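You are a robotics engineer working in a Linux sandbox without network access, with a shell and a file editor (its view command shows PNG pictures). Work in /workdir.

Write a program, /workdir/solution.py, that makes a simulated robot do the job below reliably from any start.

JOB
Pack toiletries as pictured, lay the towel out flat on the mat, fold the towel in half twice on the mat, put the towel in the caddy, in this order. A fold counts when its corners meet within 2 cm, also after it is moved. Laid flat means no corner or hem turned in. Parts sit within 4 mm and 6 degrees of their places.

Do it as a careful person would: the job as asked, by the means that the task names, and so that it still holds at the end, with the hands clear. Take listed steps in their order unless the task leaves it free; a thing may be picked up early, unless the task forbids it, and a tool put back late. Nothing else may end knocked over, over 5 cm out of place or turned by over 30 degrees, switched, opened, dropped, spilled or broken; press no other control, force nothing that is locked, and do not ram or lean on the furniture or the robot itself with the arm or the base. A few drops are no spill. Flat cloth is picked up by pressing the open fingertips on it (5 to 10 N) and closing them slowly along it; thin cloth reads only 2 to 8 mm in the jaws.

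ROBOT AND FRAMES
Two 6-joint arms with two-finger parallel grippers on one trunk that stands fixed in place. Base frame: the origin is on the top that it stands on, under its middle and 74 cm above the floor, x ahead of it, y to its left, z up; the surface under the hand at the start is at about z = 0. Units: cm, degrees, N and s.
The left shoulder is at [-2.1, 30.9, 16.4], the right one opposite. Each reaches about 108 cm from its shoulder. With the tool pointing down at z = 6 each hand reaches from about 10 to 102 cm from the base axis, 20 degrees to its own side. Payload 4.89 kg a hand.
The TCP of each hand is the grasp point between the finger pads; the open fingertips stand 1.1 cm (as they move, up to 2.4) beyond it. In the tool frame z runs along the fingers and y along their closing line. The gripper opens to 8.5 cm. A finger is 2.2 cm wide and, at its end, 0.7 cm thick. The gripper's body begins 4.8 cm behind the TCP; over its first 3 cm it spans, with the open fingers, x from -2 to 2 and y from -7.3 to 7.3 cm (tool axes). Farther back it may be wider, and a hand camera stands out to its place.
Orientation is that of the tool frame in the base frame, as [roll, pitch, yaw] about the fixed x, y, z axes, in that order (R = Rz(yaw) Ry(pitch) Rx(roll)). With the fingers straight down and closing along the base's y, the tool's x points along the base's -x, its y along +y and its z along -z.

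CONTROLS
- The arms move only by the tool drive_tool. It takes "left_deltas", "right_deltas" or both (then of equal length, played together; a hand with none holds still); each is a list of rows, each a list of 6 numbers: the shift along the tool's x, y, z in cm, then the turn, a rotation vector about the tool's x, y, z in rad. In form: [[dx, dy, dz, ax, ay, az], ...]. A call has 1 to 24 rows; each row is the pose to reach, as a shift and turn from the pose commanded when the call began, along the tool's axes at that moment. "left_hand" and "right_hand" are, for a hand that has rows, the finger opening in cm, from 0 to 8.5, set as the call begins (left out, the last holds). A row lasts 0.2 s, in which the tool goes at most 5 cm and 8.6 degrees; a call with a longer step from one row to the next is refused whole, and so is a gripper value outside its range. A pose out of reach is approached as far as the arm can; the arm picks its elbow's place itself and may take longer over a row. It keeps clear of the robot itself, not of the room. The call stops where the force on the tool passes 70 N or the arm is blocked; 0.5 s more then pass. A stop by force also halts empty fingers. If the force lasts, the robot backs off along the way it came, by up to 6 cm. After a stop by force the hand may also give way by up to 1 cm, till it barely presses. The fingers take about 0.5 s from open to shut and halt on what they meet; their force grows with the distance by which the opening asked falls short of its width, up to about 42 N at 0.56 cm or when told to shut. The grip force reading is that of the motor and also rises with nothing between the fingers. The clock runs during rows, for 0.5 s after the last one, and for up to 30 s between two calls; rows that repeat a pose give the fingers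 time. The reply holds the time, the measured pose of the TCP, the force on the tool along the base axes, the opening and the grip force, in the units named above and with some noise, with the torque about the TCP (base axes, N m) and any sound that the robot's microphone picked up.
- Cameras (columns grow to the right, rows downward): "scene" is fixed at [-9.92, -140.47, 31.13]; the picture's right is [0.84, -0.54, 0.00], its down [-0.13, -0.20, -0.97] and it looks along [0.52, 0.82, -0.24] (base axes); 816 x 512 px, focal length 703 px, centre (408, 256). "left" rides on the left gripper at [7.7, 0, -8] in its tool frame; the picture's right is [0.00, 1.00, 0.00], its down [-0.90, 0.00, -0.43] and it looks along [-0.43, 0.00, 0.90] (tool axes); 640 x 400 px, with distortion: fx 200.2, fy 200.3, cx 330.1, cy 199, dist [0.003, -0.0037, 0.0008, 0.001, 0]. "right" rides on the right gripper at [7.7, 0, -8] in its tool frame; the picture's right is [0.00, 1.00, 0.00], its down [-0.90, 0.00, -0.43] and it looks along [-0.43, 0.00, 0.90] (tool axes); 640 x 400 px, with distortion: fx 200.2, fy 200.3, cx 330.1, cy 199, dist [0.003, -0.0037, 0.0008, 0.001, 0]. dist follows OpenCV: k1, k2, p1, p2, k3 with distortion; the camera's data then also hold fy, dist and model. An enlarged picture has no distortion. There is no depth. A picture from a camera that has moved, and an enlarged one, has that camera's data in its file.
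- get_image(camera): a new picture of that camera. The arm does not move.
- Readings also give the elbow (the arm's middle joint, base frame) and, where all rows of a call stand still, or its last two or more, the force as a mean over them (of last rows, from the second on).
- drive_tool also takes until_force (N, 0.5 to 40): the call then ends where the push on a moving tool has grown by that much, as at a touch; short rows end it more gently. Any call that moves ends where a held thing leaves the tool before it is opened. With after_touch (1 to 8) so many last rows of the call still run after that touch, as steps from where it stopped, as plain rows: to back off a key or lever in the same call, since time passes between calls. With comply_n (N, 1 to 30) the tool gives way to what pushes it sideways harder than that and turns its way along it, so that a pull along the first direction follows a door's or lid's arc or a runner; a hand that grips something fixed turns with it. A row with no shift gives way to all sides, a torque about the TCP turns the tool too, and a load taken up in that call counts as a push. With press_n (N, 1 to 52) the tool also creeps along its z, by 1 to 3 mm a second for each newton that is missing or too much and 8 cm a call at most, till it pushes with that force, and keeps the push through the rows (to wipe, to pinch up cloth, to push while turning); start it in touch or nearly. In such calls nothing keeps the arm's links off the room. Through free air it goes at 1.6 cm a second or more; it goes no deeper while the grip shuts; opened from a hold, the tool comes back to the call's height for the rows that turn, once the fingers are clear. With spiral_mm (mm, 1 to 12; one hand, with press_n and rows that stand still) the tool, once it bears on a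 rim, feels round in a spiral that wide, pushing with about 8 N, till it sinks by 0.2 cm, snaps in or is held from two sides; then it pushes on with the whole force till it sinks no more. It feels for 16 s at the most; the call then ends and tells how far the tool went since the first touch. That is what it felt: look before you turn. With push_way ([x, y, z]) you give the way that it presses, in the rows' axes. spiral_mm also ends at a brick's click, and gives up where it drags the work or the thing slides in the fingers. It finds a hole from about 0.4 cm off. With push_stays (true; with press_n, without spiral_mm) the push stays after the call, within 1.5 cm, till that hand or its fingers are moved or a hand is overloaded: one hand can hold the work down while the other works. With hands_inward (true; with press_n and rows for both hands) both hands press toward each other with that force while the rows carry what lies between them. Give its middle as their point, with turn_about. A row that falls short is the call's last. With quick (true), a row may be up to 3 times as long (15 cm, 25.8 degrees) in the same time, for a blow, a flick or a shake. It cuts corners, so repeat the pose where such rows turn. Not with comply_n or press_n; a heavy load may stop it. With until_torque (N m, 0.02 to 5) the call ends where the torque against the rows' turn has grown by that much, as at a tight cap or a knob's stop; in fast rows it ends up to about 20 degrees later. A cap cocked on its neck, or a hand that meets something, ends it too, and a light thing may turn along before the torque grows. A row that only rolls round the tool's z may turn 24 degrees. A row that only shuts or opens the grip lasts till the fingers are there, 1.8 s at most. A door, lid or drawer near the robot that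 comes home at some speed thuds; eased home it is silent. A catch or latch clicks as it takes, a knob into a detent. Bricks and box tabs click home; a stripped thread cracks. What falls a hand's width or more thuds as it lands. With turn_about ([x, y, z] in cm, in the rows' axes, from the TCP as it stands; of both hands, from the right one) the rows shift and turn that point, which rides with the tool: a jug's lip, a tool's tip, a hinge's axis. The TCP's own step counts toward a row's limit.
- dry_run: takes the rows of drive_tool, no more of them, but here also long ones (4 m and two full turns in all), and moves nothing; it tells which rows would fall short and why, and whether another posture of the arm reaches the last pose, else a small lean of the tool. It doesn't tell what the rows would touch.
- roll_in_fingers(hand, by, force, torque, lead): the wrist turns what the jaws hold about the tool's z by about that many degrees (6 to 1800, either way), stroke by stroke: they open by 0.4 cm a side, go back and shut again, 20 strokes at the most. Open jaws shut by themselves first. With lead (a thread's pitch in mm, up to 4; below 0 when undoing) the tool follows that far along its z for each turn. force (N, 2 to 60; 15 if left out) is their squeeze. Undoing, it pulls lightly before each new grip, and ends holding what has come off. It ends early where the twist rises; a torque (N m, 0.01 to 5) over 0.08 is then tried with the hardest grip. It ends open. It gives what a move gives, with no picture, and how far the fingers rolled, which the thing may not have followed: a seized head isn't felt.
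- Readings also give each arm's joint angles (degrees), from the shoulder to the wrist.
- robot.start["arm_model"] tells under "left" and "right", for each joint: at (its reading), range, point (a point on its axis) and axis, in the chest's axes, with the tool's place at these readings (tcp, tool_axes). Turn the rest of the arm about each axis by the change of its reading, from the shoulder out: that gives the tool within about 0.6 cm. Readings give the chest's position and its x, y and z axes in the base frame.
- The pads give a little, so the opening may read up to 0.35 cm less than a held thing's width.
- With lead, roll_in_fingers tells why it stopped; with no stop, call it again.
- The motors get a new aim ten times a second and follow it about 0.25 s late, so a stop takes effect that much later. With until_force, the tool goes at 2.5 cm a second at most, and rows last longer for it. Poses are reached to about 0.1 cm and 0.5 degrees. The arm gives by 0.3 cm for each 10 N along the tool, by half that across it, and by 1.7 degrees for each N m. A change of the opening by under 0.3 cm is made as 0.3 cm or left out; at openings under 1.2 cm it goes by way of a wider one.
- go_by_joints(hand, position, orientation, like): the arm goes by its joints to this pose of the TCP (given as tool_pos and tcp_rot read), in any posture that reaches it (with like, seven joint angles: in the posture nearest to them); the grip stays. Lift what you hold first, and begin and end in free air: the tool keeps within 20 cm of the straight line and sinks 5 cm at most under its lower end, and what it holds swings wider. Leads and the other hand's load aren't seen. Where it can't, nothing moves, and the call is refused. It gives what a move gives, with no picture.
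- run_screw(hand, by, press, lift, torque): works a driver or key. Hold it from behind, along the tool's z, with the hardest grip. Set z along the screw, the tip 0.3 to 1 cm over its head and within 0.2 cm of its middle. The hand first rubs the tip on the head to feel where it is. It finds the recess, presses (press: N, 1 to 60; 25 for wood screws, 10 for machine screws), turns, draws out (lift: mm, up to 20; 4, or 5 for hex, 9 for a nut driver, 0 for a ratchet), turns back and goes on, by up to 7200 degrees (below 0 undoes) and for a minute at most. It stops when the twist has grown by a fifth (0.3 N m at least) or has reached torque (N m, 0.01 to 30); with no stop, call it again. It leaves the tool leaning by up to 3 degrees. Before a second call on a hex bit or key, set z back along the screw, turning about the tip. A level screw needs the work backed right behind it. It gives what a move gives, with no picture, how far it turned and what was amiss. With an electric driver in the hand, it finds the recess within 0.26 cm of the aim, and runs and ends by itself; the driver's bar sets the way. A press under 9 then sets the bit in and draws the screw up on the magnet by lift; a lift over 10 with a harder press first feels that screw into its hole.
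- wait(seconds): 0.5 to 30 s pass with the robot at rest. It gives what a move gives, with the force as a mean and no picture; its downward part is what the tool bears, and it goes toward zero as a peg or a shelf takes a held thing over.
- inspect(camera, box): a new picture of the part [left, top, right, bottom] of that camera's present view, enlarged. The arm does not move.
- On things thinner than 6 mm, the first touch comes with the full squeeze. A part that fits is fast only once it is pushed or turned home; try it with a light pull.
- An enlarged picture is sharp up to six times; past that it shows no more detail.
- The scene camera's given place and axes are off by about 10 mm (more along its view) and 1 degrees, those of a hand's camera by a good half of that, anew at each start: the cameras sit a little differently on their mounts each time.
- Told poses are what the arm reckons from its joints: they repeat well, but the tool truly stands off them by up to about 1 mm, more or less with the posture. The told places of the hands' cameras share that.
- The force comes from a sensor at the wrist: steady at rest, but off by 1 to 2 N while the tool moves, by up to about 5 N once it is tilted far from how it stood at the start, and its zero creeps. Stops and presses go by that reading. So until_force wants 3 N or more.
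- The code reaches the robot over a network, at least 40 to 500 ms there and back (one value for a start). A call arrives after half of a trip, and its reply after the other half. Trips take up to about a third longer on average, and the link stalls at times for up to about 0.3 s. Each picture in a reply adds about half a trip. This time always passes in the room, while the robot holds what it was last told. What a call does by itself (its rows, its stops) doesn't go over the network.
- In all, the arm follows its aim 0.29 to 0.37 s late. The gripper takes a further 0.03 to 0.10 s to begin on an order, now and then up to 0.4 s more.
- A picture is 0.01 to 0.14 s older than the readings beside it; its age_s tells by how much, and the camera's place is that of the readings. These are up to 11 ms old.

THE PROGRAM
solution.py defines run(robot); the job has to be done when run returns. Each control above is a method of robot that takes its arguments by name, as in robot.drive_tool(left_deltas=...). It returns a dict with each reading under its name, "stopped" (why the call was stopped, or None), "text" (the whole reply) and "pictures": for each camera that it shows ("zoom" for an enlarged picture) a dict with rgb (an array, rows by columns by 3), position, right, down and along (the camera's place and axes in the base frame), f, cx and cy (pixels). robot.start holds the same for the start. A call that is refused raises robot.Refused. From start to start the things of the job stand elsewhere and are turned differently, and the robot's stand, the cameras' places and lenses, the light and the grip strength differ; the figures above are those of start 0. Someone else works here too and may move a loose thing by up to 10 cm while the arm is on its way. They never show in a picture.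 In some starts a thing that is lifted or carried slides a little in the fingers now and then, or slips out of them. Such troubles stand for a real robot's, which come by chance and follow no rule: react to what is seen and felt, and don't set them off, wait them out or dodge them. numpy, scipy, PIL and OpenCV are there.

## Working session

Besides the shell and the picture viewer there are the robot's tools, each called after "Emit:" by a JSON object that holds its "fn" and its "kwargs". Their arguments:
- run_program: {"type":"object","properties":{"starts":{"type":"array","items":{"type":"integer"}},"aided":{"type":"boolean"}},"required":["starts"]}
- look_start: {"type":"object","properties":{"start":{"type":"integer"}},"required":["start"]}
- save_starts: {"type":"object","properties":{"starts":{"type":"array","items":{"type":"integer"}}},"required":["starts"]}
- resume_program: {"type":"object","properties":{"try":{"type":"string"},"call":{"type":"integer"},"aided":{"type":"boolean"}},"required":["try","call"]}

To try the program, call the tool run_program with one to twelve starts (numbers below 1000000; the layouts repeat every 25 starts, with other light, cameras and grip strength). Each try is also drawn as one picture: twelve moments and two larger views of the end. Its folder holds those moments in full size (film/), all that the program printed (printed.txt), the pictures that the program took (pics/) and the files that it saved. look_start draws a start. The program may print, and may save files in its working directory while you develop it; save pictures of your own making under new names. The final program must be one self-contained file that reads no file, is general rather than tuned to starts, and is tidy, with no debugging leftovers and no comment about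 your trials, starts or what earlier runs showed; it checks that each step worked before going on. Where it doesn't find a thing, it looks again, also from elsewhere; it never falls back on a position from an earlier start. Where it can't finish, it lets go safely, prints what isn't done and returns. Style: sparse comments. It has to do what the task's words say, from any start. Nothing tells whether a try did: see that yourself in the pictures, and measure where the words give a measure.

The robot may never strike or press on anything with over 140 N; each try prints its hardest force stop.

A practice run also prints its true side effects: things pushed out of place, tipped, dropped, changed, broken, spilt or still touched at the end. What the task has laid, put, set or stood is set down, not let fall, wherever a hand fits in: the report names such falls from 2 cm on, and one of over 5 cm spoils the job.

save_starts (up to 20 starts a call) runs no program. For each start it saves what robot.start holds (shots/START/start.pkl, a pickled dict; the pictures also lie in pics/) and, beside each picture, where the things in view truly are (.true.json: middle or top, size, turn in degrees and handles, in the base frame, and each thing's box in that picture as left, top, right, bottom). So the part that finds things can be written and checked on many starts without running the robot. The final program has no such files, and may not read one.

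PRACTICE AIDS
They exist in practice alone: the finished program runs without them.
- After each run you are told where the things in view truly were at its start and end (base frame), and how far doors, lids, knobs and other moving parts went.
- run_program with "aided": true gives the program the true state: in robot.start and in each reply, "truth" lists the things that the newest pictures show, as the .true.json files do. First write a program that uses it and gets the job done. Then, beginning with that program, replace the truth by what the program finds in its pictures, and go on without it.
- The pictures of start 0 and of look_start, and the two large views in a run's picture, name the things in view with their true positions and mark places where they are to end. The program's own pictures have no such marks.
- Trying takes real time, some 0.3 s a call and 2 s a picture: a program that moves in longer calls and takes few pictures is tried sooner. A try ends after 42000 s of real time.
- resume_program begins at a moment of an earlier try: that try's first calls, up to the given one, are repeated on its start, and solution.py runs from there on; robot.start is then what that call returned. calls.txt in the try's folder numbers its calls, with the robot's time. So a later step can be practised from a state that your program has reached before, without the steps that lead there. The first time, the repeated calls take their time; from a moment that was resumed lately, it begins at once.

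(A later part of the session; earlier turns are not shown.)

```bash
cd /workdir && cat src/b_vision.py
```

```text
# ---------------------------------------------------------------- things and how they are seen

@dataclass(frozen=True)
class Colour:
    """A sector of the plane of log(R/G) and log(B/G), and the channel mix that shows its edges."""
    hue: float
    spread: float
    least: float
    mix: tuple


BLUE = Colour(151, 24, 0.28, (-1, 0, 1))
GREEN = Colour(-146, 22, 0.17, (-0.6, 1, -0.4))
PINK = Colour(22, 24, 0.12, (0.55, -1, 0.45))
PURPLE = Colour(75, 31, 0.27, (0.5, -1, 0.5))
YELLOW = Colour(-82, 14, 0.5, (0.3, 0.7, -1))
TEAL = Colour(174, 13, 0.45, (-1, 1, 0))
WOOD = Colour(-55, 16, 0.2, (1, 0, -1))
GREY = Colour(115, 40, 0.0, (-1, 0, 1))


@dataclass(eq=False)
class Thing:
    """A rigid thing as convex pieces; its origin is under its middle, x along its length."""
    name: str
    colour: Colour
    shape: list

    @property
    def size(self):
        return np.vstack(self.shape).max(0) * (2, 2, 1)


@dataclass(eq=False)
class Part(Thing):
    """The fingertips take it grip_height above its foot; its seat is given in the caddy's frame."""
    grip_width: float
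    grip_height: float
    seat: tuple
    clicks: bool = False


CADDY = Thing("caddy", BLUE, [np.vstack([block(35, 19, 3.1, 3.1, 1.2), block(34.7, 18.7, 0.3, 0.3, 1.2)])])
MAT = Thing("mat", GREY, [block(40, 55, 0.2, 0.2, 1.5)])
DISH = Part("soap dish", GREEN, [block(8.6, 5.8, 0.75, 1.05), block(7.8, 5, 0.3, 1.65, 0.5)],
            5.2, 1.25, (12.72, 3.85, 0.4))
SOAP = Part("soap", PINK, [block(6.95, 4.15, 0.1, 2.4, 0.74, 0.74)], 4.2, 1.4, (12.72, 3.85, 0.8))
LID = Part("dish lid", GREEN, [block(8.62, 5.82, 0.1, 1.95)], 5.9, 0.85, (12.72, 3.85, 1.55), clicks=True)
BOTTLE = Part("shampoo", PURPLE, [block(4.34, 2.73, 0, 8.1, 0.57, 0.57), block(1.6, 1.6, 8, 9.1, 0.8)],
              2.8, 6.2, (12.7, -5.74, 0.4))
CAP = Part("shampoo cap", YELLOW, [block(2.54, 2.54, 0, 1.58, 1.27)], 2.6, 0.4, (12.7, -5.74, 8.8), clicks=True)
PARTS = (DISH, SOAP, LID, BOTTLE, CAP)

# How far a fit may stray from its guess: shifts and turns along the thing's own axes.
ON_LEVEL = (5, 5, 0, 0, 0, 30)
UPRIGHT = (5, 5, 1, 0, 0, 30)
ANYHOW = (2, 2, 2, 15, 15, 30)
SLID_DOWN = (0.02, 0.05, 1, 0, 0, 0)


class View:
    """One picture of a hand's camera."""

    def __init__(self, arm, picture):
        self.arm, self.rgb = arm, picture["rgb"].astype(np.float32)
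        self.focal, self.centre = picture["f"], np.array([picture["cx"], picture["cy"]]) - 0.5
        self.told = frame(*picture["position"])
        self.told[:3, :3] = np.transpose([picture["right"], picture["down"], picture["along"]])
        self.log = np.log(cv2.GaussianBlur(self.rgb, (0, 0), 0.8) + 6)
        red, blue = self.log[..., 0] - self.log[..., 1], self.log[..., 2] - self.log[..., 1]
        self.hue, self.saturation = np.degrees(np.arctan2(blue, red)), np.hypot(red, blue)
        self.neutral = (self.saturation < 0.3) & (red - blue < 0.24)
        self.hand = self.silhouette(hand_shape(arm.opening), arm.pose)
        self.masks = {}

    @property
    def camera(self):
        return self.told @ self.arm.mount

    def project(self, points):
        points = apply(inv(self.camera), points)
        return self.centre + self.focal * points[..., :2] / np.maximum(points[..., 2:], 0.5)

    def ground(self, pixels, z):
        """Where the rays through these pixels meet the level z."""
        camera = self.camera
        rays = (np.asarray(pixels) - self.centre) / self.focal @ camera[:3, :2].T + camera[:3, 2]
        return spot(camera) + rays * (z - camera[2, 3]) / np.minimum(rays[..., 2:], -0.05)

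    def sample(self, image, points):
        pixels = self.project(points)
        return map_coordinates(image, [pixels[..., 1], pixels[..., 0]], order=1, mode="nearest")

    def silhouette(self, shape, pose):
        mask = np.zeros(self.hue.shape, np.uint8)
        for piece in shape:
            pixels = self.project(apply(pose, piece)).round().astype(np.int32)
            cv2.fillPoly(mask, [cv2.convexHull(pixels)], 1)
        return mask

    def mask(self, colour):
        if colour not in self.masks:
            mask = (abs(wrap(self.hue - colour.hue)) < colour.spread) & (self.saturation > colour.least)
            if colour is GREY:
                table = np.median(np.append(self.log[self.mask(WOOD) > 0, 0], 5))
                mask = self.neutral & (self.log[..., 0] < table - 0.35)
            mask &= (self.log.max(2) > 3.7) & (self.hand == 0)
            self.masks[colour] = cv2.morphologyEx(mask.astype(np.uint8), cv2.MORPH_OPEN, np.ones((3, 3)))
        return self.masks[colour]

    def blobs(self, colour):
        """Contour and area of each patch of a colour; the bottle's is closed over its label."""
        mask = self.mask(colour)
        if colour is PURPLE:
            mask = cv2.morphologyEx(mask, cv2.MORPH_CLOSE, np.ones((35, 35)))
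        contours, _ = cv2.findContours(mask, cv2.RETR_EXTERNAL, cv2.CHAIN_APPROX_NONE)
        return [(contour[:, 0], cv2.drawContours(np.zeros_like(self.hand), [contour], 0, 1, -1))
                for contour in contours if len(contour) > 20]

    def sighting(self, thing, pose):
        """What the picture shows of a thing that stands about at this pose."""
        expected = self.silhouette(thing.shape, pose)
        return Sighting(self, thing, [(contour, area) for contour, area in self.blobs(thing.colour)
                                      if (area & expected).sum() > 0.25 * area.sum()])

    def candidates(self, thing):
        """A rough pose and a sighting for each patch on the table that has the thing's colour and size."""
        found = []
        for blob in self.blobs(thing.colour):
            points = self.ground(blob[0], min(thing.size[2], 3))[:, :2].astype(np.float32)
            (x, y), sides, yaw = cv2.minAreaRect(points)
            if 5 < x < 56 and 0.4 * thing.size.min() < min(sides) and \
                    0.5 * thing.size[0] < max(sides) < 1.3 * norm(thing.size) + thing.size[2]:
                found.append((frame(x, y, 0, yaw + 90 * np.argmax(sides)), Sighting(self, thing, [blob])))
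        return found


class Sighting:
    """The area and the free outline of one thing in one picture."""

    def __init__(self, view, thing, blobs):
        self.view, self.thing = view, thing
        self.area = sum((area for _, area in blobs), np.zeros_like(view.hand))
        self.hidden = view.hand.copy()
        for colour in {GREEN, PURPLE, YELLOW} - {thing.colour}:
            self.hidden |= view.mask(colour)
        doubtful = cv2.dilate(self.hidden, np.ones((13, 13)), borderValue=1) | (1 - view.mask(thing.colour))
        channel = cv2.GaussianBlur(view.rgb @ np.float32(thing.colour.mix), (0, 0), 1)
        outline = [sharpened(contour, channel)[doubtful[contour[:, 1], contour[:, 0]] == 0]
                   for contour, _ in blobs]
        outline = np.vstack([np.zeros((0, 2)), *outline])
        self.outline = outline[::1 + len(outline) // 200]

    def gaps(self, pose):
        """Distances in pixels from the outline seen to that of the thing at this pose."""
        hulls = [ConvexHull(self.view.project(apply(pose, piece))).equations for piece in self.thing.shape]
        return np.min([(self.outline @ hull[:, :2].T + hull[:, 2]).max(1) for hull in hulls], 0)

    def misfit(self, pose):
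        return np.mean([*np.minimum(abs(self.gaps(pose)), 5), 5])

    def agreement(self, pose):
        expected, shown = self.view.silhouette(self.thing.shape, pose), self.hidden == 0
        return (expected & self.area)[shown].sum() / ((expected | self.area)[shown].sum() + 10)


def sharpened(contour, channel):
    """Moves each point of a contour across it to where the channel falls most steeply."""
    points = gaussian_filter1d(contour.astype(float), 1, axis=0, mode="wrap")
    outward = unit(gaussian_filter1d(points, 2.5, axis=0, order=1, mode="wrap")[:, ::-1] * (-1, 1))
    steps = np.arange(-4, 4.1, 0.25)
    probes = points[:, None] + steps[:, None] * outward[:, None]
    profiles = map_coordinates(channel, [probes[..., 1], probes[..., 0]], order=1, mode="nearest")
    fall = -gaussian_filter1d(profiles, 2, axis=1, order=1, mode="nearest")
    weights = np.maximum(fall - 0.6 * fall.max(1, keepdims=True), 0) + 1e-9
    return points + outward * (weights @ steps / weights.sum(1))[:, None]


def solve(gaps, freedom):
    """The values, each within about its freedom, that close the gaps; stray gaps count little."""
    spread = np.diag(freedom)[np.flatnonzero(freedom)]
    shares = np.zeros(len(spread))
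    for scale in (16, 8, 8, 4, 4, 2, 2, 1, 0.6, 0.6):
        now = gaps(shares @ spread)
        slopes = np.array([(gaps(shares @ spread + 1e-3 * step) - now) / 1e-3 for step in spread])
        weighted = slopes / (4 + 4 * (now / scale) ** 2)
        change = np.linalg.solve(weighted @ slopes.T + np.eye(len(spread)), weighted @ now + shares)
        shares -= change / max(1, abs(change).max())
    return shares @ spread


def fit(sightings, guess, freedom):
    def gaps(values):
        return np.concatenate([sighting.gaps(guess @ offset(values)) for sighting in sightings])

    return guess @ offset(solve(gaps, freedom))


def calibrate(arm, views, poses):
    """Finds how the camera sits on the hand from several views of the same things.

    Returns the things' poses and the gap, in pixels, that is left in the worst view.
    """
    sightings = [view.sighting(thing, pose) for view in views for thing, pose in poses.items()]
    sightings = [s for s in sightings if len(s.outline) > 20]
    found = {}

    def gaps(values):
        arm.mount = offset(values)
        for k, thing in enumerate(poses, 1):
            found[thing] = poses[thing] @ offset(values[6 * k:])
        return np.concatenate([[0], *(s.gaps(found[s.thing]) for s in sightings)])

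    gaps(solve(gaps, (0.7,) * 6 + ON_LEVEL * len(poses)))
    left = [[abs(s.gaps(found[s.thing])) for s in sightings if s.view is view] for view in views]
    return found, max(np.median(np.concatenate(each or [[np.inf]])) for each in left)
```

```bash
cd /workdir && cat src/d_towel.py && cat src/e_run.py src/z_dev.py tmp/ids.py tmp/x7.py
```

```text
# ---------------------------------------------------------------- the towel

class Towel:
    """The towel as one picture shows it. Places are (x, y) in a frame that lies on the table."""

    def __init__(self, view, base, level):
        self.view, self.base, self.level = view, base, level
        self.area = self.patch()
        contours, _ = cv2.findContours(self.area, cv2.RETR_EXTERNAL, cv2.CHAIN_APPROX_NONE)
        expect(contours)
        self.pixels = np.vstack(contours)[:, 0]

    def patch(self):
        """The teal stripes and the white between them, which is brighter and warmer than the mat."""
        view = self.view
        teal = view.mask(TEAL) & view.silhouette([block(56, 90, 0, 0)], self.base @ frame(-8, 8))
        away = cv2.distanceTransform(1 - teal, cv2.DIST_L2, 3)
        whiteness = cv2.GaussianBlur(view.log @ np.float32([2, 1, -2]), (0, 0), 0.8)
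        plain = view.neutral & (view.hand == 0) & (away > 3)
        expect((plain & (away < 12)).sum() > 100)
        bright = np.percentile(whiteness[plain & (away < 12)], 85)
        dark = np.percentile(whiteness[plain & (away < 70)], 25)
        white = view.neutral & (whiteness > bright - np.clip(0.55 * (bright - dark), 0.3, 0.7))
        blend = (away < 5) & (abs(wrap(view.hue - TEAL.hue)) < TEAL.spread) & (view.saturation > 0.28)
        mask = cv2.morphologyEx(teal | (white | blend) & (view.hand == 0), cv2.MORPH_CLOSE, np.ones((7, 7)))
        count, labels = cv2.connectedComponents(cv2.morphologyEx(mask, cv2.MORPH_OPEN, np.ones((3, 3))))
        shares = np.bincount(labels[teal > 0], minlength=count)
        return ((labels > 0) & (shares[labels] > 0.1 * teal.sum())).astype(np.uint8)

    def outline(self, level=None):
        return apply(inv(self.base), self.view.ground(self.pixels, level or self.level))[:, :2]

    def corner(self, ahead, left):
        points = self.outline()
        return points[np.argmax(points @ (ahead, left))]

    @property
    def corners(self):
        return np.array([self.corner(*signs) for signs in CORNERS])

    @property
    def pose(self):
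        return frame(*self.corners.mean(0), 0, bearing(CORNERS[:, 1] @ self.corners) - 90)

    @property
    def sides(self):
        """The lengths of its left and right end, and of its near and far edge."""
        return norm(self.corners[[[0, 1], [0, 3]]] - self.corners[[[3, 2], [1, 2]]], axis=2)

    def span(self, signs, axis, level):
        """From a corner along an axis to the crease, just inside the towel's edge."""
        inward = (self.corner(*signs) - self.outline(level)) * signs
        return inward[abs(inward[:, 1 - axis] - 4) < 2, axis].max(initial=0)

    def is_smooth(self):
        """The stripes' edges run straight across, unless a hem is turned in."""
        grid = np.stack(np.meshgrid(np.arange(-20, 20, 0.1), np.arange(-28, 28, 0.1), [self.level], indexing="ij"), -1)
        grid = apply(self.base @ self.pose, grid[:, :, 0])
        inner = cv2.erode(self.view.sample(self.area, grid), np.ones((25, 25))) > 0
        stripes = self.view.sample(self.view.log[..., 1] - self.view.log[..., 0], grid)
        across, along = np.abs(np.gradient(cv2.GaussianBlur(stripes, (0, 0), 1.5)))
        edges = inner & (np.hypot(across, along) > 0.04)
        note("jog", 100 * (edges & (across > along)).sum() / (1 + edges.sum()))
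        return (edges & (across > along)).sum() < 0.04 * edges.sum()


CORNERS = np.array([(-1, 1), (-1, -1), (1, -1), (1, 1)])


def arc(start, end, height):
    """Points along a half ellipse."""
    angles = np.linspace(0, np.pi, 21)[1:, None]
    return start + np.subtract(end, start) * (1 - np.cos(angles)) / 2 + np.sin(angles) * (0, 0, height)


class Folder:
    """Lays the towel on the mat, folds it twice and puts it in the caddy.

    Points are those of the fingertips, in the mat's frame.
    """

    HOME = frame(3, 0.5)

    def __init__(self, rig, packer):
        self.rig, self.packer = rig, packer
        self.mat = self.near = self.far = None

    def run(self):
        self.find_mat()
        for turn in range(14):
            try:
                if self.advance(self.overview(), turn):
                    return
            except Setback:
                note("SETBACK", where())
                self.let_go()
        raise Unfinished("the towel would not lie as it should")

    def advance(self, towel, turn):
        """Takes the step that the towel's state calls for; tells whether it is in the caddy."""
        ends, edges = towel.sides
        note("sides", ends, edges, towel.pose)
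        if ends.max() > 20:
            note("STAGE flat")
            if apart(towel.pose, self.HOME) > 1.8 or abs(heading(towel.pose)) > 2:
                self.slide(towel, self.HOME)
            elif ends.min() > 26.3 and edges.min() > 42.3 and towel.is_smooth():
                self.fold_once(towel)
            else:
                self.smooth(towel)
        elif edges.max() > 35:
            note("STAGE once")
            if not towel.is_smooth():
                self.turn_hem_out(towel.corners, 3 * (turn % 2))
            elif ends.max() < 15 and edges.max() < 46.3:
                self.fold_twice(towel)
            else:
                raise Unfinished("the corners of the first fold don't meet")
        else:
            note("STAGE twice")
            if not towel.is_smooth():
                self.turn_end_out(towel.corner(-1, -1))
            elif ends.max() < 17 and edges.max() < 25:
                return self.stow(towel)
            else:
                raise Unfinished("the corners of the second fold don't meet")
        return False

    # finding

    def find_mat(self):
        """Finds the mat with the right hand's camera and calibrates the left hand's camera on it."""
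        left, right = self.rig.left, self.rig.right
        for y in (min(self.packer.caddy[1, 3] + 55, 5), -30, 0, -55):
            right.travel(tool(40, y, 32), 22, opening=8.5)
            for rough, sighting in right.look().candidates(MAT):
                pose = fit([sighting], nearest_turn(rough @ frame(yaw=90), 0), ON_LEVEL)
                if sighting.agreement(pose) > 0.3 and sighting.misfit(pose) < 3.8:
                    self.mat = pose
            if self.mat is not None:
                break
        else:
            raise Unfinished("the mat was not found")
        y = self.mat[1, 3]
        note("mat", self.mat)
        self.park(right)
        views = []
        for pose in (tool(42, y + 20, 16, -90), tool(41, y - 12, 24), tool(42, y - 12, 22, 70)):
            left.travel(pose, 26)
            views.append(left.look())
        found, gap = calibrate(left, views, {MAT: self.mat})
        note("left calibrated", gap, found[MAT], spot(left.mount), turn_between(np.eye(4), left.mount))
        self.mat = found[MAT]
        self.near, self.far = (left, right) if y > 2 else (right, left)

    def park(self, arm):
        y = self.mat[1, 3]
        arm.travel(tool(36, max(y + 50, 45), 32) if arm.side > 0 else tool(40, min(y - 45, -45), 28), 26)

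    def overview(self):
        self.park(self.far)
        self.near.travel(self.mat @ tool(3, 4, 28), 22, opening=8.5)
        towel = Towel(self.near.look(apply(self.mat, (0, 4, 0))), self.mat, 0.5)
        ends, edges = towel.sides
        towel.level += 0.5 * (ends.max() < 20) + 0.8 * (edges.max() < 35)
        return towel

    def look_closely(self, arm, towel, signs):
        """A corner's place as seen from where the hand is; it must lie where the overview showed it."""
        corner = Towel(arm.look(), self.mat, towel.level).corner(*signs)
        note("closely", corner, corner - towel.corner(*signs))
        expect(norm(corner - towel.corner(*signs)) < 1.5)
        return corner

    # moving

    def tips(self, arm, point, yaw, opening):
        return arm.within_reach(self.mat @ tool(*point, yaw)) @ frame(z=-tip_reach(opening))

    def approach(self, points, turn, opening):
        """With a turn of 90 the jaws close along x and the cameras are on the inner side."""
        for arm in (self.near, self.far):
            if arm in points:
                arm.travel(self.tips(arm, points[arm], -turn * arm.side, opening), 22, opening=opening)

    def move(self, ways, turn, opening, step=4.0):
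        """Moves the fingertips of each hand through its points, all hands together."""
        poses = {arm: [self.tips(arm, point, -turn * arm.side, opening) for point in way] for arm, way in ways.items()}
        paths = {arm: arm.path(*way, way[-1], step=step) for arm, way in poses.items()}
        expect(self.rig.drive(paths, opening=opening or None))

    def touch(self, places, level, turn, opening):
        self.move({arm: [(*place, level + 4), (*place, level + 1.2)] for arm, place in places.items()}, turn, opening, 3)
        for arm in places:
            arm.move(shifted(arm.pose, z=-3), step=0.4, until_force=3.5)

    def lift(self, arms, by):
        return self.rig.drive({arm: arm.path(*[shifted(arm.pose, z=by)] * 2) for arm in arms})

    def pinch(self, places, layers, turn, opening):
        """Presses the open fingertips on the cloth and closes them along it."""
        self.touch(places, 0.5 * layers, turn, opening)
        self.rig.drive({arm: [arm.pose] * 2 for arm in places}, opening=0, press_n=7)
        self.lift(places, 0.6)
        expect(all(arm.opening > 0.29 * layers for arm in places))

    def let_go(self):
        arms = (self.near, self.far)
        self.rig.drive({arm: [arm.pose] for arm in arms}, opening=5)
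        self.lift(arms, 6)

    # laying out

    def slide(self, towel, goal):
        """Both hands draw the towel along under their fingertips."""
        places = {self.rig.left: apply(towel.pose, (0, 7, 0))[:2], self.rig.right: apply(towel.pose, (0, -19.5, 0))[:2]}
        self.approach({arm: (*place, 6) for arm, place in places.items()}, 90, 7)
        self.touch(places, 0.5, 90, 7)
        shift = self.mat @ goal @ inv(self.mat @ towel.pose)
        self.rig.drive({arm: arm.path(*[shift @ arm.pose] * 2, step=1.2) for arm in places}, press_n=5)
        self.lift(places, 5)

    def smooth(self, towel):
        """Strokes from the middle out past the corners, just above the cloth."""
        arms = (self.near, self.far)
        self.approach({arm: apply(towel.pose, (0, 11 * arm.side, 6)) for arm in arms}, 0, 1.5)
        for ahead in (-1, 1):
            stroke = [(3, 11, 4), (3, 11, 0.7), (14, 22, 0.7), (14, 22, 4)]
            self.move({arm: apply(towel.pose, np.multiply(stroke, (ahead * arm.side, arm.side, 1))) for arm in arms}, 0, 1.5, 1.5)

    # folding

    def fold_once(self, towel):
        """Both hands bring the far corners onto the near ones."""
        arms = (self.near, self.far)
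        self.approach({arm: (*towel.corner(1, arm.side) - (6, 7 * arm.side), 5) for arm in arms}, 90, 4.8)
        grips = {arm: self.look_closely(arm, towel, (1, arm.side)) - (2.75, 2.4 * arm.side) for arm in arms}
        self.pinch(grips, 1, 90, 4.8)

        def aim(arm, hand):
            held = Towel(arm.look(), self.mat, 0.5)
            corner, span = held.corner(-1, arm.side), held.span((-1, arm.side), 0, 1.2)
            note("WIDTH", arm.name[0], hand - corner, span)
            goal = corner + (6.95, -2.33 * arm.side - 0.7)
            return corner, goal + (0.6 * (hand[0] - 2 * (span - 13.55) - goal[0]), 0)

        ends = {arm: towel.corner(-1, arm.side) + (9.5, -2.33 * arm.side - 0.7) for arm in arms}
        corners = self.bring_over(grips, ends, aim, 90, (0.8, 3.1, 6))
        self.turn_hem_out([corners[self.rig.left], corners[self.rig.right]])

    def fold_twice(self, towel):
        """One hand brings the left end onto the right one."""
        arm = self.near
        self.approach({arm: (*towel.corner(-1, 1) + (7, -4.2), 6)}, 0, 5)
        grip = self.look_closely(arm, towel, (-1, 1)) + (5.5, -4.1)
        self.pinch({arm: grip}, 2, 0, 5)

        def aim(arm, hand):
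            held = Towel(arm.look(), self.mat, 1.2)
            corner, span = held.corner(-1, -1), held.span((-1, -1), 1, 1.6)
            note("WIDTH", hand - corner, span)
            goal = corner + (5.4, 8.2)
            return corner, goal + (0, 0.5 * (hand[1] - 2 * (span - 22.5) - goal[1]))

        corners = self.bring_over({arm: grip}, {arm: towel.corner(-1, -1) + (5.4, 11)}, aim, 0, (1.2, 5.1, 9))
        self.turn_end_out(corners[arm])

    def bring_over(self, grips, ends, aim, turn, heights):
        """Swings the held edge over, swings again till the crease lies right, and lets go.

        aim tells, for a hand at a place, the corner that it goes to and where the hand should be.
        """
        low, high, bow = heights
        ways = {arm: arc((*grips[arm], low), (*end, high), bow) for arm, end in ends.items()}
        self.move(ways, turn, 0)
        for _ in range(3):
            aims = {arm: aim(arm, way[-1, :2]) for arm, way in ways.items()}
            shifts = {arm: np.append(aims[arm][1] - way[-1, :2], 0) for arm, way in ways.items()}
            if not 0.35 < max(map(norm, shifts.values())) < 5:
                break
            self.move({arm: [*way[:-8:-1], *way[-7:] + shifts[arm]] for arm, way in ways.items()}, turn, 0)
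            ways = {arm: way + shifts[arm] for arm, way in ways.items()}
        self.rig.drive({arm: [arm.pose] for arm in ways}, opening=4.5)
        self.lift(ways, 4)
        return {arm: corner for arm, (corner, _) in aims.items()}

    def turn_hem_out(self, corners, inset=0):
        """A hem that was pinched from above falls back on the fold; the fingers roll it over."""
        stroke = [(12.5, 6), (12.5, 2.1), (9.5, 1.4), (2.8, 1.4), (2.8, 6)]
        starts = {self.rig.left: corners[0] - (0, 7 + inset), self.rig.right: corners[1] + (0, 7 + inset)}
        ways = {arm: [(x + ahead, y, z) for ahead, z in stroke] for arm, (x, y) in starts.items()}
        self.rake(ways, 0, 8)

    def turn_end_out(self, corner):
        stroke = [(17, 8), (17, 3.4), (14, 2.6), (3, 2.6), (3, 8)]
        self.rake({self.near: [(*corner + (6, left), z) for left, z in stroke]}, 90, 5.5)

    def rake(self, ways, turn, opening):
        if any(arm.pose[2, 3] > 16 for arm in ways):
            self.approach({arm: way[0] for arm, way in ways.items()}, turn, opening)
        self.move({arm: way[:1] for arm, way in ways.items()}, turn, opening)
        self.move(ways, turn, opening, 0.9)

    # stowing

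    def stow(self, towel):
        """Carries the towel by its open end and lays it, crease first, along the caddy's bay."""
        arm = self.rig.right
        self.park(self.rig.left)
        self.approach({arm: (*towel.corner(-1, -1) + (8, 6), 7)}, 0, 7)
        x, y = self.look_closely(arm, towel, (-1, -1)) + (6.2, 5.8)
        self.pinch({arm: (x, y)}, 4, 0, 7)
        self.move({arm: [(x, y + 1, 6), (x, y + 12, 22)]}, 0, 0, 2.5)
        note("STAGE hang")
        arm.travel(tool(40, self.packer.caddy[1, 3] + 22, 24))
        self.packer.follow_caddy(arm.look())

        def over_bay(x, z, lean):
            return self.packer.caddy @ frame(x, 0.5, z, 0, lean) @ tool(0, 0, tip_reach(0), -90)

        arm.travel(over_bay(1, 20, -15), 24)
        expect(arm.move(over_bay(4.5, 18, -15), over_bay(4.5, 15, -15), over_bay(-1.5, 10.5, 10),
                        over_bay(-7, 7, 55), over_bay(-7.5, 3.8, 55), over_bay(-6, 2.7, 6), step=1.3))
        arm.stay(3, press_n=6)
        arm.stay(3, opening=8.5, press_n=6)
        arm.rise(10)
        arm.travel(over_bay(-2, 14, 0))
        arm.look()
        note("STAGE stowed")
        return True


def run(robot):
    rig = Rig(robot)
    rig.drive({arm: arm.path(tool(*arm.pose[:2, 3], 38)) for arm in (rig.left, rig.right)})
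    rig.left.travel(tool(36, 55, 40))
    Packer(rig.right).run()


# ================================================================ dev harness
import pickle, sys, traceback
np.set_printoptions(precision=2, suppress=True, linewidth=250)
_log = open('log.txt', 'w')
def _fmt(a):
    if isinstance(a, np.ndarray) and a.shape == (4, 4): return f'{np.r_[spot(a), heading(a)]}'
    if isinstance(a, (float, np.floating)): return f'{a:.2f}'
    return str(a).replace('\n', '')
def note(*a): print('  #', *map(_fmt, a), file=_log, flush=True)
def where(): return [f'{f.name}:{f.line[:50]}' for f in traceback.extract_tb(sys.exc_info()[2]) if f.name != 'expect'][-1]
_WATCH = ('caddy', 'soap dish', 'pink soap', 'soap dish lid', 'travel shampoo', 'shampoo cap', 'towel', 'white toiletry tray', 'caddy leaflet', 'mosquito trap', 'emergency lantern', 'charging chart')
class _Spy:
    def __init__(s, robot): s._r = robot; s.start = robot.start; s.Refused = robot.Refused; s.n = 0; s.T = {}; s.truth = robot.start.get('truth'); s.all = {}
    def __getattr__(s, name):
        f = getattr(s._r, name)
        def call(**kw):
            rep = f(**kw); s.n += 1; s.last = rep
            who = [fr.name for fr in traceback.extract_stack()[:-1] if fr.name not in ('drive', 'move', 'stay', 'travel', '_look', 'look', '<listcomp>', '<dictcomp>')][-1]
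            if name == 'drive_tool':
                for h in ('left', 'right'):
                    if h + '_deltas' in kw:
                        o = {k: round(v, 1) for k, v in kw.items() if isinstance(v, (int, float))}
                        snd = [l for l in rep['text'].split('\n') if not l.startswith(('left_', 'right_', 'time_s', 'chest', 'stopped in', 'left joints', 'right joints', 'truth'))]
                        print(f"{s.n} {who} {h[0]} t={rep['time_s']} p={rep[h+'_tool_pos']} r={rep[h+'_tcp_rot']} F={rep[h+'_contact_force']} o={rep[h+'_opening']} g={rep[h+'_grip_force']} {o or ''} {'STOP ' + rep['stopped'].replace('the force on the tool changed by as much as was asked; the', 'touch' + ' ' * 200)[11:150].strip() if rep['stopped'] else ''} {snd or ''}", file=_log, flush=True)
            if rep.get('truth'):
                s.truth = rep['truth']
                for t in s.truth:
                    if t['name'] in _WATCH and 'centre' in t:
                        s.all[t['name']] = t
                        v = np.r_[t['centre'], t['yaw'] / 10, t['tilt'] / 10] if 'yaw' in t else np.r_[np.ravel(t['own_corners']), t['top_z']] / 3
                        if t['name'] not in s.T or abs(v - s.T[t['name']]).max() > .05:
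                            s.T[t['name']] = v
                            print('      =', t['name'], *((t['centre'], t['yaw'], t['tilt']) if 'yaw' in t else (t['own_corners'], t['top_z'], t['lies_open'])), file=_log, flush=True)
            s.who = who
            return rep
        return call
_plain_look = Arm.look
def _look(self, *a, **k):
    v = _plain_look(self, *a, **k); s = self.rig.robot
    name = f'w{s.n:03d}_{s.who}_{self.name[0]}'
    print(name, file=_log, flush=True)
    pickle.dump(dict(pic=s.last['pictures']['zoom'], truth=list(s.all.values()), mount=self.mount, st={k: x for k, x in self.rig.readings.items() if k not in ('pictures', 'truth')}), open(name + '.pkl', 'wb'))
    return v
Arm.look = _look
_plain_run = run
def run(robot):
    global SPY
    SPY = _Spy(robot)
    try: (globals().get('dev_run') or _plain_run)(SPY)
    except Exception:
        print(traceback.format_exc(), file=_log, flush=True); raise

_IDS = {3: [58.83, -36.65, 33.85, 53.53, 16.82, 34.38], 75: [20.66, -92.88, 26.61, 47.45, -0.98, 28.99], 23: [64.99, -41.84, 32.33, 64.53, 18.35, 26.0], 8: [20.8, -91.77, 28.44, 47.44, -2.14, 28.2], 5: [50.55, -32.16, 32.12, 58.16, 15.77, 24.13], 17: [40.41, -51.33, 33.22, 46.6, -9.15, 32.61], 26: [20.73, -91.96, 28.63, 56.05, -1.96, 32.38], 27: [33.87, -50.11, 30.91, 38.36, -6.12, 28.23], 21: [20.8, -91.68, 33.03, 62.56, -2.01, 25.12], 9: [20.81, -91.7, 26.53, 47.39, -2.93, 25.06], 2: [20.64, -92.74, 24.34, 46.68, -8.65, 30.7], 11: [58.68, -32.64, 23.96, 52.32, 20.37, 34.28], 25: [20.71, -92.32, 29.8, 38.39, -5.89, 30.75], 13: [20.68, -92.49, 25.08, 47.46, -1.56, 26.41], 6: [40.79, -43.6, 30.43, 47.17, -5.29, 24.07], 14: [20.8, -91.76, 25.03, 38.47, -5.43, 31.67], 19: [51.2, -22.98, 32.11, 66.88, 29.85, 28.5], 29: [49.09, -41.31, 29.33, 56.08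, 1.37, 31.6], 24: [20.81, -91.47, 31.94, 46.72, -8.51, 28.76], 7: [57.97, -26.8, 24.98, 52.97, 18.52, 33.21], 0: [20.82, -91.21, 27.18, 47.25, -4.71, 29.2], 22: [65.33, -28.19, 26.27, 64.09, 8.87, 26.24], 20: [20.7, -92.33, 34.05, 38.33, -6.37, 33.2], 10: [20.87, -91.37, 28.2, 38.79, -1.78, 33.96], 18: [63.25, -38.11, 34.61, 54.64, 12.63, 28.72], 15: [43.94, -45.64, 29.32, 46.64, -8.62, 31.37], 12: [65.31, -43.38, 27.41, 54.47, 13.48, 30.12], 16: [55.88, -24.38, 30.37, 57.72, 23.37, 26.23], 50: [20.79, -91.19, 26.81, 56.03, -2.83, 30.46], 4: [47.38, -48.74, 24.55, 47.48, -1.07, 24.26], 1: [20.77, -91.49, 30.48, 46.9, -7.2, 27.93], 28: [61.34, -36.3, 34.36, 60.86, 24.92, 25.33]}
def start_id(robot):
    p = np.r_[robot.start['right_tool_pos'], robot.start['left_tool_pos']]
    return min(_IDS, key=lambda k: norm(p - _IDS[k]))
def dev_run(robot):
    note('start', start_id(robot))
    rig = Rig(robot)
    rig.drive({arm: arm.path(tool(*arm.pose[:2, 3], 38)) for arm in (rig.left, rig.right)})
    rig.left.travel(tool(36, 55, 40))
    p = Packer(rig.right); p.find_caddy()
    try: Folder(rig, p).run()
    except Unfinished as e: note('material UNFINISHED', e)
```

```bash
cd /workdir && cat src/c_pack.py
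```

```text
# ---------------------------------------------------------------- packing

def upper_frame(part, pose):
    """A frame in the part's middle, z along its most upright axis and y across a width that the
    jaws can take, and the part's size along that frame's axes."""
    up = np.argmax(abs(pose[2, :3]))
    across = next(axis for axis in (1, 0, 2) if axis != up and part.size[axis] < 7.5)
    y, z = pose[:3, across], pose[:3, up] * np.sign(pose[2, up])
    middle = pose @ frame(z=part.size[2] / 2)
    middle[:3, :3] = np.transpose([np.cross(y, z), y, z])
    return nearest_turn(middle, -45), part.size[[3 - up - across, across, up]]


def is_hollow(view, part, pose):
    """Tells an open side, with its shaded inner walls, from a plain top."""
    middle, size = upper_frame(part, pose)
    steps = np.linspace(-1, 1, 24) * (0.32 if part is CAP else 0.43)
    grid = np.stack(np.meshgrid(steps, steps, [0.5]), -1)[:, :, 0] * size
    shade = view.sample(view.log[..., 1], apply(middle, grid))
    note("hollow", part.name, 100 * np.percentile(abs(shade - cv2.GaussianBlur(shade, (0, 0), 2)), 60))
    return np.percentile(abs(shade - cv2.GaussianBlur(shade, (0, 0), 2)), 60) > 0.025


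def by_label(views, pose):
    """The bottle's pose, turned so that its label is on its -y side."""
    side, view = max(((apply(inv(pose), spot(view.camera))[1], view) for view in views), key=lambda s: abs(s[0]))
    face = [(x, 1.4 * np.sign(side), z) for x in (-1, 0, 1) for z in (3.2, 4, 4.8)]
    labelled = view.sample(view.mask(PURPLE), apply(pose, face)).mean() < 0.5
    return pose if labelled == (side < 0) else pose @ frame(yaw=180)


def posture(part, sightings, rough):
    """The pose that explains the sightings best: upright, else leaning or lying."""
    def misfit(pose):
        return np.mean([s.misfit(pose) + 3 * max(0, 0.9 - s.agreement(pose)) for s in sightings])

    upright = min((fit(sightings, rough @ frame(z=0.4, yaw=yaw), UPRIGHT) for yaw in (0, 90)), key=misfit)
    note("upright", part.name, upright, misfit(upright))
    if misfit(upright) < 0.8:
        return upright
    guesses = [rough @ frame(0, 0, 2, yaw, *lean) @ frame(z=-part.size[2] / 2)
               for yaw in (0, 90, 180, 270) for lean in ((0, 0), (35, 0), (0, 35), (90, 0), (0, 90))]
    other = min((fit(sightings, guess, ANYHOW) for guess in guesses), key=misfit)
    note("other", other, tilt(other), misfit(other))
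    if misfit(other) > 0.75 * misfit(upright) or abs(wrap(tilt(other), 180)) < {BOTTLE: 15, CAP: 45}.get(part, 4):
        return upright
    if part is CAP:
        half = frame(z=part.size[2] / 2)
        return frame(*spot(other @ half), bearing(other[:, 2]), 90) @ inv(half)
    return other


class Packer:
    """Puts the five parts into the caddy with one hand, in the leaflet's order."""

    LOOK_HEIGHT = 14.5
    CARRY_HEIGHT = 4.6

    def __init__(self, arm):
        self.arm = arm
        self.caddy = None
        self.poses = {}
        self.handled = set()

    def run(self):
        self.find_caddy()
        for part in PARTS:
            for _ in range(16):
                try:
                    self.pack(part)
                    break
                except Setback:
                    note("SETBACK", where())
                    self.back_off()
            else:
                raise Unfinished(f"the {part.name} would not go into its place")

    def pack(self, part):
        sightings = self.find(part)
        if tilt(self.poses[part]) > 1:
            self.resettle(part)
            raise Setback
        self.place(part, self.pick(part, sightings))
        expect(self.is_seated(part, self.look_down_on(spot(self.seat(part)))))

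    def back_off(self):
        if self.arm.opening > 1 and self.arm.reading("grip_force") > 8:
            self.put_down()
        self.arm.rise(max(1, self.LOOK_HEIGHT - self.arm.pose[2, 3]), step=2)

    def seat(self, part):
        return self.caddy @ frame(*part.seat, -90)

    # finding

    def find_caddy(self):
        """Finds the caddy, calibrates the hand's camera on it and notes where the parts stand."""
        arm = self.arm
        for y in (-45, -80, -15) * 2:
            arm.travel(tool(34, y, 40), 38)
            for guess, sighting in arm.look().candidates(CADDY):
                guess = fit([sighting], guess, ON_LEVEL)
                if sighting.agreement(guess) < 0.7:
                    continue
                x, y, _ = spot(guess)
                views = []
                for pose in (tool(39, y + 12, 24), tool(40, y + 10, 22, -160), tool(x + 11, y, 14.5, -90)):
                    arm.travel(pose, 22)
                    views.append(arm.look(apply(pose, (8, 0, 20))))
                    guess = fit([views[-1].sighting(CADDY, guess)], guess, ON_LEVEL)
                found, gap = calibrate(arm, views, {CADDY: guess})
                note("calibrated", gap, found[CADDY])
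                if gap < 0.6:
                    self.caddy = min((found[CADDY], found[CADDY] @ frame(yaw=180)), key=lambda pose: views[0].sample(
                        views[0].log[..., 2], apply(pose, [BOTTLE.seat]))[0])
                    for view in views[:2]:
                        self.notice(view, PARTS)
                    return
                arm.mount = np.eye(4)
        raise Unfinished("the caddy was not found")

    def follow_caddy(self, view):
        """Tells how far the caddy has moved since it was last seen."""
        before = self.caddy
        for _ in range(2):
            self.caddy = fit([view.sighting(CADDY, self.caddy)], self.caddy, ON_LEVEL)
        return norm(apply(before, DISH.seat) - apply(self.caddy, DISH.seat))

    def notice(self, view, parts):
        """Keeps the places of those parts that the picture shows standing upright."""
        for part in parts:
            for rough, sighting in view.candidates(part):
                pose = max((fit([sighting], rough @ frame(z=0.4, yaw=yaw), ON_LEVEL) for yaw in (0, 90)),
                           key=sighting.agreement)
                if sighting.agreement(pose) > 0.75 and self.may_be(part, view, pose):
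                    self.poses[part] = pose

    def may_be(self, part, view, pose):
        """The dish and its lid have one colour and size; once handled, either may have turned over."""
        if part.colour is not GREEN:
            return True
        if part not in self.handled:
            return is_hollow(view, part, pose) == (part is DISH)
        twin = self.poses.get(LID if part is DISH else DISH)
        return twin is None or apart(twin, pose) > 1 or is_hollow(view, part, pose) == (part is DISH)

    def look_down_on(self, point, aside=(0, 2)):
        x, y = np.clip(point[0] + aside[0], 31, 50), point[1] + aside[1] - CAMERA_OFFSET
        self.arm.travel(tool(x, y, self.LOOK_HEIGHT, -90))
        return self.arm.look(point)

    def whereabouts(self, part):
        """Where the part was last seen, then where its colour shows from elsewhere."""
        if part in self.poses:
            yield self.poses[part]
        y = self.caddy[1, 3]
        for lookout in (tool(38, y + 6, 26, -90), tool(40, y + 18, 28), tool(39, y, 30), tool(39, y + 38, 30),
                        tool(34, y + 14, 30, -150)):
            self.arm.travel(lookout, opening=8.5)
            view = self.arm.look(apply(lookout, (8, 0, 20)))
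            self.follow_caddy(view)
            yield from (rough for rough, _ in view.candidates(part))

    def find(self, part):
        """Measures the part's pose from two sides and returns the sightings."""
        for place in self.whereabouts(part):
            above = self.look_down_on(spot(place))
            for rough, first in sorted(above.candidates(part), key=lambda found: apart(found[0], place)):
                aside = self.look_down_on(spot(rough), (-7 if rough[0, 3] > 38 else 7, 9))
                for _, second in sorted(aside.candidates(part), key=lambda found: apart(found[0], rough))[:1]:
                    pose = posture(part, [first, second], rough)
                    if min(first.agreement(pose), second.agreement(pose)) < 0.6 or not self.may_be(part, above, pose):
                        continue
                    if part is BOTTLE:
                        pose = by_label([above, aside], pose)
                    elif abs(tilt(pose) - 90) > 40:
                        right_side_up = part is SOAP or is_hollow(above, part, pose) == (part is DISH)
                        pose = pose if right_side_up == (tilt(pose) < 90) else pose @ frame(z=part.size[2], roll=180)
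                    if PARTS.index(part) < PARTS.index(BOTTLE):
                        self.notice(aside, [BOTTLE])
                    self.poses[part] = pose
                    return [first, second]
        raise Unfinished(f"the {part.name} was not found")

    def is_seated(self, part, view):
        self.follow_caddy(view)
        seat = self.seat(part)
        seen = view.sighting(part, seat)
        pose = fit([seen], seat, ON_LEVEL)
        note("seated", part.name, spot(pose) - spot(seat), turn_between(seat, pose), seen.agreement(pose), seen.misfit(pose), self.caddy)
        return apart(pose, seat) < 0.4 and seen.agreement(pose) > 0.8 and \
            (part is CAP or norm(turn_between(seat, pose)) < 5)

    # handling

    def grasp(self, part):
        pose = nearest_turn(self.poses[part], -45)
        x, y, z = spot(pose)
        tips = tool(x, y, z + part.grip_height, -90 if part is CAP else heading(pose))
        return self.arm.within_reach(tips) @ frame(z=-tip_reach(part.grip_width))

    def pick(self, part, sightings):
        """Takes hold of an upright part after a last close look; returns its pose in the tool frame."""
        arm = self.arm
        rise = part.size[2] - part.grip_height + 1.5
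        hover = shifted(self.grasp(part), z=rise)
        arm.travel(at_height(hover, self.LOOK_HEIGHT), opening=part.grip_width + 1.6)
        expect(arm.move(hover, until_force=8))
        sightings = [*sightings, arm.look(spot(self.poses[part])).sighting(part, self.poses[part])]
        pose = fit(sightings, self.poses[part], UPRIGHT)
        note("close", pose, np.array([(s.misfit(pose), s.agreement(pose)) for s in sightings]))
        expect(apart(pose, self.poses[part]) < 0.5 and sightings[-1].agreement(pose) > 0.75)
        self.poses[part] = pose
        grasp = self.grasp(part)
        self.grip(part, part.grip_width, shifted(grasp, z=rise - 0.7), grasp)
        x, _, z = apply(inv(arm.pose), spot(pose))
        squared = nearest_turn(frame(*apply(arm.pose, (x, 0, z)), heading(arm.pose)),
                               heading(pose if part is BOTTLE else arm.pose))
        return inv(arm.pose) @ squared

    def grip(self, part, width, *way):
        arm = self.arm
        self.handled.add(part)
        if not arm.move(*way, until_force=6) and apart(arm.pose, way[-1]) > 0.5:
            self.make_room(part)
            raise Setback
        arm.stay(2, opening=width - 0.7)
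        if abs(arm.opening - width) > 0.5:
            arm.stay(opening=min(8.5, width + 2.5))
            raise Setback

    def make_room(self, part):
        """A finger has landed on something: slides the part away from that side by its top."""
        arm = self.arm
        arm.stay(4, press_n=6)
        moment, across = arm.reading("moment"), arm.pose[:2, 1]
        away = across * np.sign(across @ (moment[1], -moment[0]))
        note("blocked", moment, away)
        arm.rise(4, step=1)
        middle, size = upper_frame(part, self.poses[part])
        if size[2] < 5:
            top = arm.within_reach(tool(*apply(middle, (0, 0, size[2] / 2)), heading(arm.pose)))
            top = top @ frame(z=-tip_reach(0))
            arm.move(shifted(top, z=3), opening=0, until_force=6)
            arm.move(shifted(top, z=-2), step=0.4, until_force=4)
            arm.move(shifted(arm.pose, *2.5 * away), step=0.4, press_n=3)

    def carry(self, part, held, goal, height):
        """Carries the part low over the table, on the robot's side of the standing bottle."""
        arm = self.arm
        start = arm.pose @ held
        stops = [at_height(start, max(height, start[2, 3] + 1.5)), at_height(goal, height)]
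        if BOTTLE in self.poses and BOTTLE not in self.handled and not self.is_in_bay(start):
            lane = self.poses[BOTTLE][0, 3] - 9.5
            stops[1:1] = [shifted(pose, x=min(0, lane - pose[0, 3])) for pose in stops]
        stops.append(at_height(goal, max(height, goal[2, 3])))
        stops[1:] = map(arm.within_reach, stops[1:])
        arrived = arm.move(*(pose @ inv(held) for pose in stops), step=1.6)
        self.poses[part] = at_height(arm.pose @ held, 0.4)
        expect(arrived)

    def is_in_bay(self, pose):
        x, y, _ = apply(inv(self.caddy), spot(pose))
        return -17 < x < 7.5 and abs(y) < 9

    def put_down(self):
        arm = self.arm
        arm.move(at_height(arm.pose, 0), step=0.4, until_force=4)
        arm.stay(opening=min(8.5, arm.opening + 1.6))

    def resettle(self, part):
        """Lays a leaning or lying part in the empty towel bay; from there, turns it up by a quarter."""
        arm, pose = self.arm, self.poses[part]
        middle, size = upper_frame(part, pose)
        goal = self.caddy @ frame(0.5, 3, 0.4 + size[2] / 2, -90)
        lean, height = 0, size[2] / 2 + (2 if self.is_in_bay(middle) and tilt(middle) < 8 else self.CARRY_HEIGHT)
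        if part is CAP and tilt(pose) > 135:
            middle = frame(*spot(middle), -90)
        elif tilt(middle) < 12:
            middle = frame(*spot(middle), heading(middle))
        if part is BOTTLE and middle[:3, 0] @ pose[:3, 2] < -0.7:
            goal = goal @ frame(3, yaw=150)
        elif tilt(pose) > 60 and apart(middle, goal) < 2 and norm(turn_between(middle, goal)) < 20:
            goal = self.caddy @ frame(0.5, -5, 0.4 + size[0] / 2, -90, -90)
            lean, height = 52, norm(size[::2]) / 2 + 1.5
        depth = min(size[2] / 2 - (1.3 if lean else 0.6), 2)
        grasp = middle @ DOWN @ frame(0.3 * bool(lean), 0, depth, pitch=lean)
        grasp = (grasp if lean else arm.within_reach(grasp)) @ frame(z=-tip_reach(size[1]))
        note("resettle", part.name, middle, size, lean, goal)
        arm.travel(at_height(grasp, self.LOOK_HEIGHT), opening=min(8.5, size[1] + 2))
        self.grip(part, size[1], shifted(grasp, z=3), grasp)
        self.carry(part, inv(arm.pose) @ middle, goal, height)
        self.put_down()
        arm.move(arm.pose @ frame(z=-5), step=1)

    def place(self, part, held):
        arm, clicks = self.arm, self.arm.rig.clicks
        above = max(self.CARRY_HEIGHT, part.seat[2] + 2.2) - part.seat[2]
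        for _ in range(4):
            self.carry(part, held, self.seat(part) @ frame(0, -10, above), self.CARRY_HEIGHT)
            view = arm.look()
            if self.follow_caddy(view) < 1:
                break
        goal = self.seat(part) @ inv(self.slid(view, part, held))
        note("slid", spot(self.slid(view, part, held)) - spot(held), self.caddy)
        expect(arm.move(shifted(goal, z=above), step=1.6))
        arm.move(shifted(goal, z=-0.3), step=0.3, until_force=5)
        for way in ({}, {}, {"spiral_mm": 3}):
            expect(arm.reading("grip_force") > 8)
            arm.stay(6, press_n=12, **way)
            note("press", spot(arm.pose) - spot(goal))
            if arm.rig.clicks > clicks or arm.pose[2, 3] < goal[2, 3] + 0.3 or \
                    (arm.pose @ self.slid(arm.look(), part, held))[2, 3] < part.seat[2] + 0.25:
                break
        else:
            expect(arm.rise(2.5, step=0.5))
            expect(arm.move(arm.within_reach(shifted(self.poses[part], z=above)) @ inv(held), step=1.6))
            raise Setback
        self.poses[part] = self.seat(part)
        arm.stay(opening=part.grip_width + 0.8)
        arm.rise(part.size[2] - part.grip_height + 2.5, step=2)
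        if part.clicks and arm.rig.clicks == clicks:
            self.press_home(part)

    def slid(self, view, part, held):
        """The part's pose in the tool frame, as far as it has slid down between the fingers."""
        pose = self.arm.pose @ held
        sunk = pose[2, 3] - fit([view.sighting(part, pose)], pose, SLID_DOWN)[2, 3]
        return held @ frame(z=-sunk) if sunk > 0.25 else held

    def press_home(self, part):
        arm, clicks = self.arm, self.arm.rig.clicks
        top = self.seat(part) @ frame(z=part.size[2] + tip_reach(0)) @ DOWN
        arm.stay(opening=0)
        arm.move(shifted(top, z=0.8), shifted(top, z=-0.5), step=0.3, until_force=5)
        note("top", spot(arm.pose) - spot(top))
        expect(abs(arm.pose[2, 3] - top[2, 3] - 0.2) < 0.5)
        for force in (20, 35, 52, 52):
            arm.stay(4, press_n=force)
            note("push", spot(arm.pose) - spot(top))
            if arm.rig.clicks > clicks:
                break
        home = arm.rig.clicks > clicks or arm.pose[2, 3] < top[2, 3] + 0.15
        arm.rise(4, step=2)
        expect(home)
```

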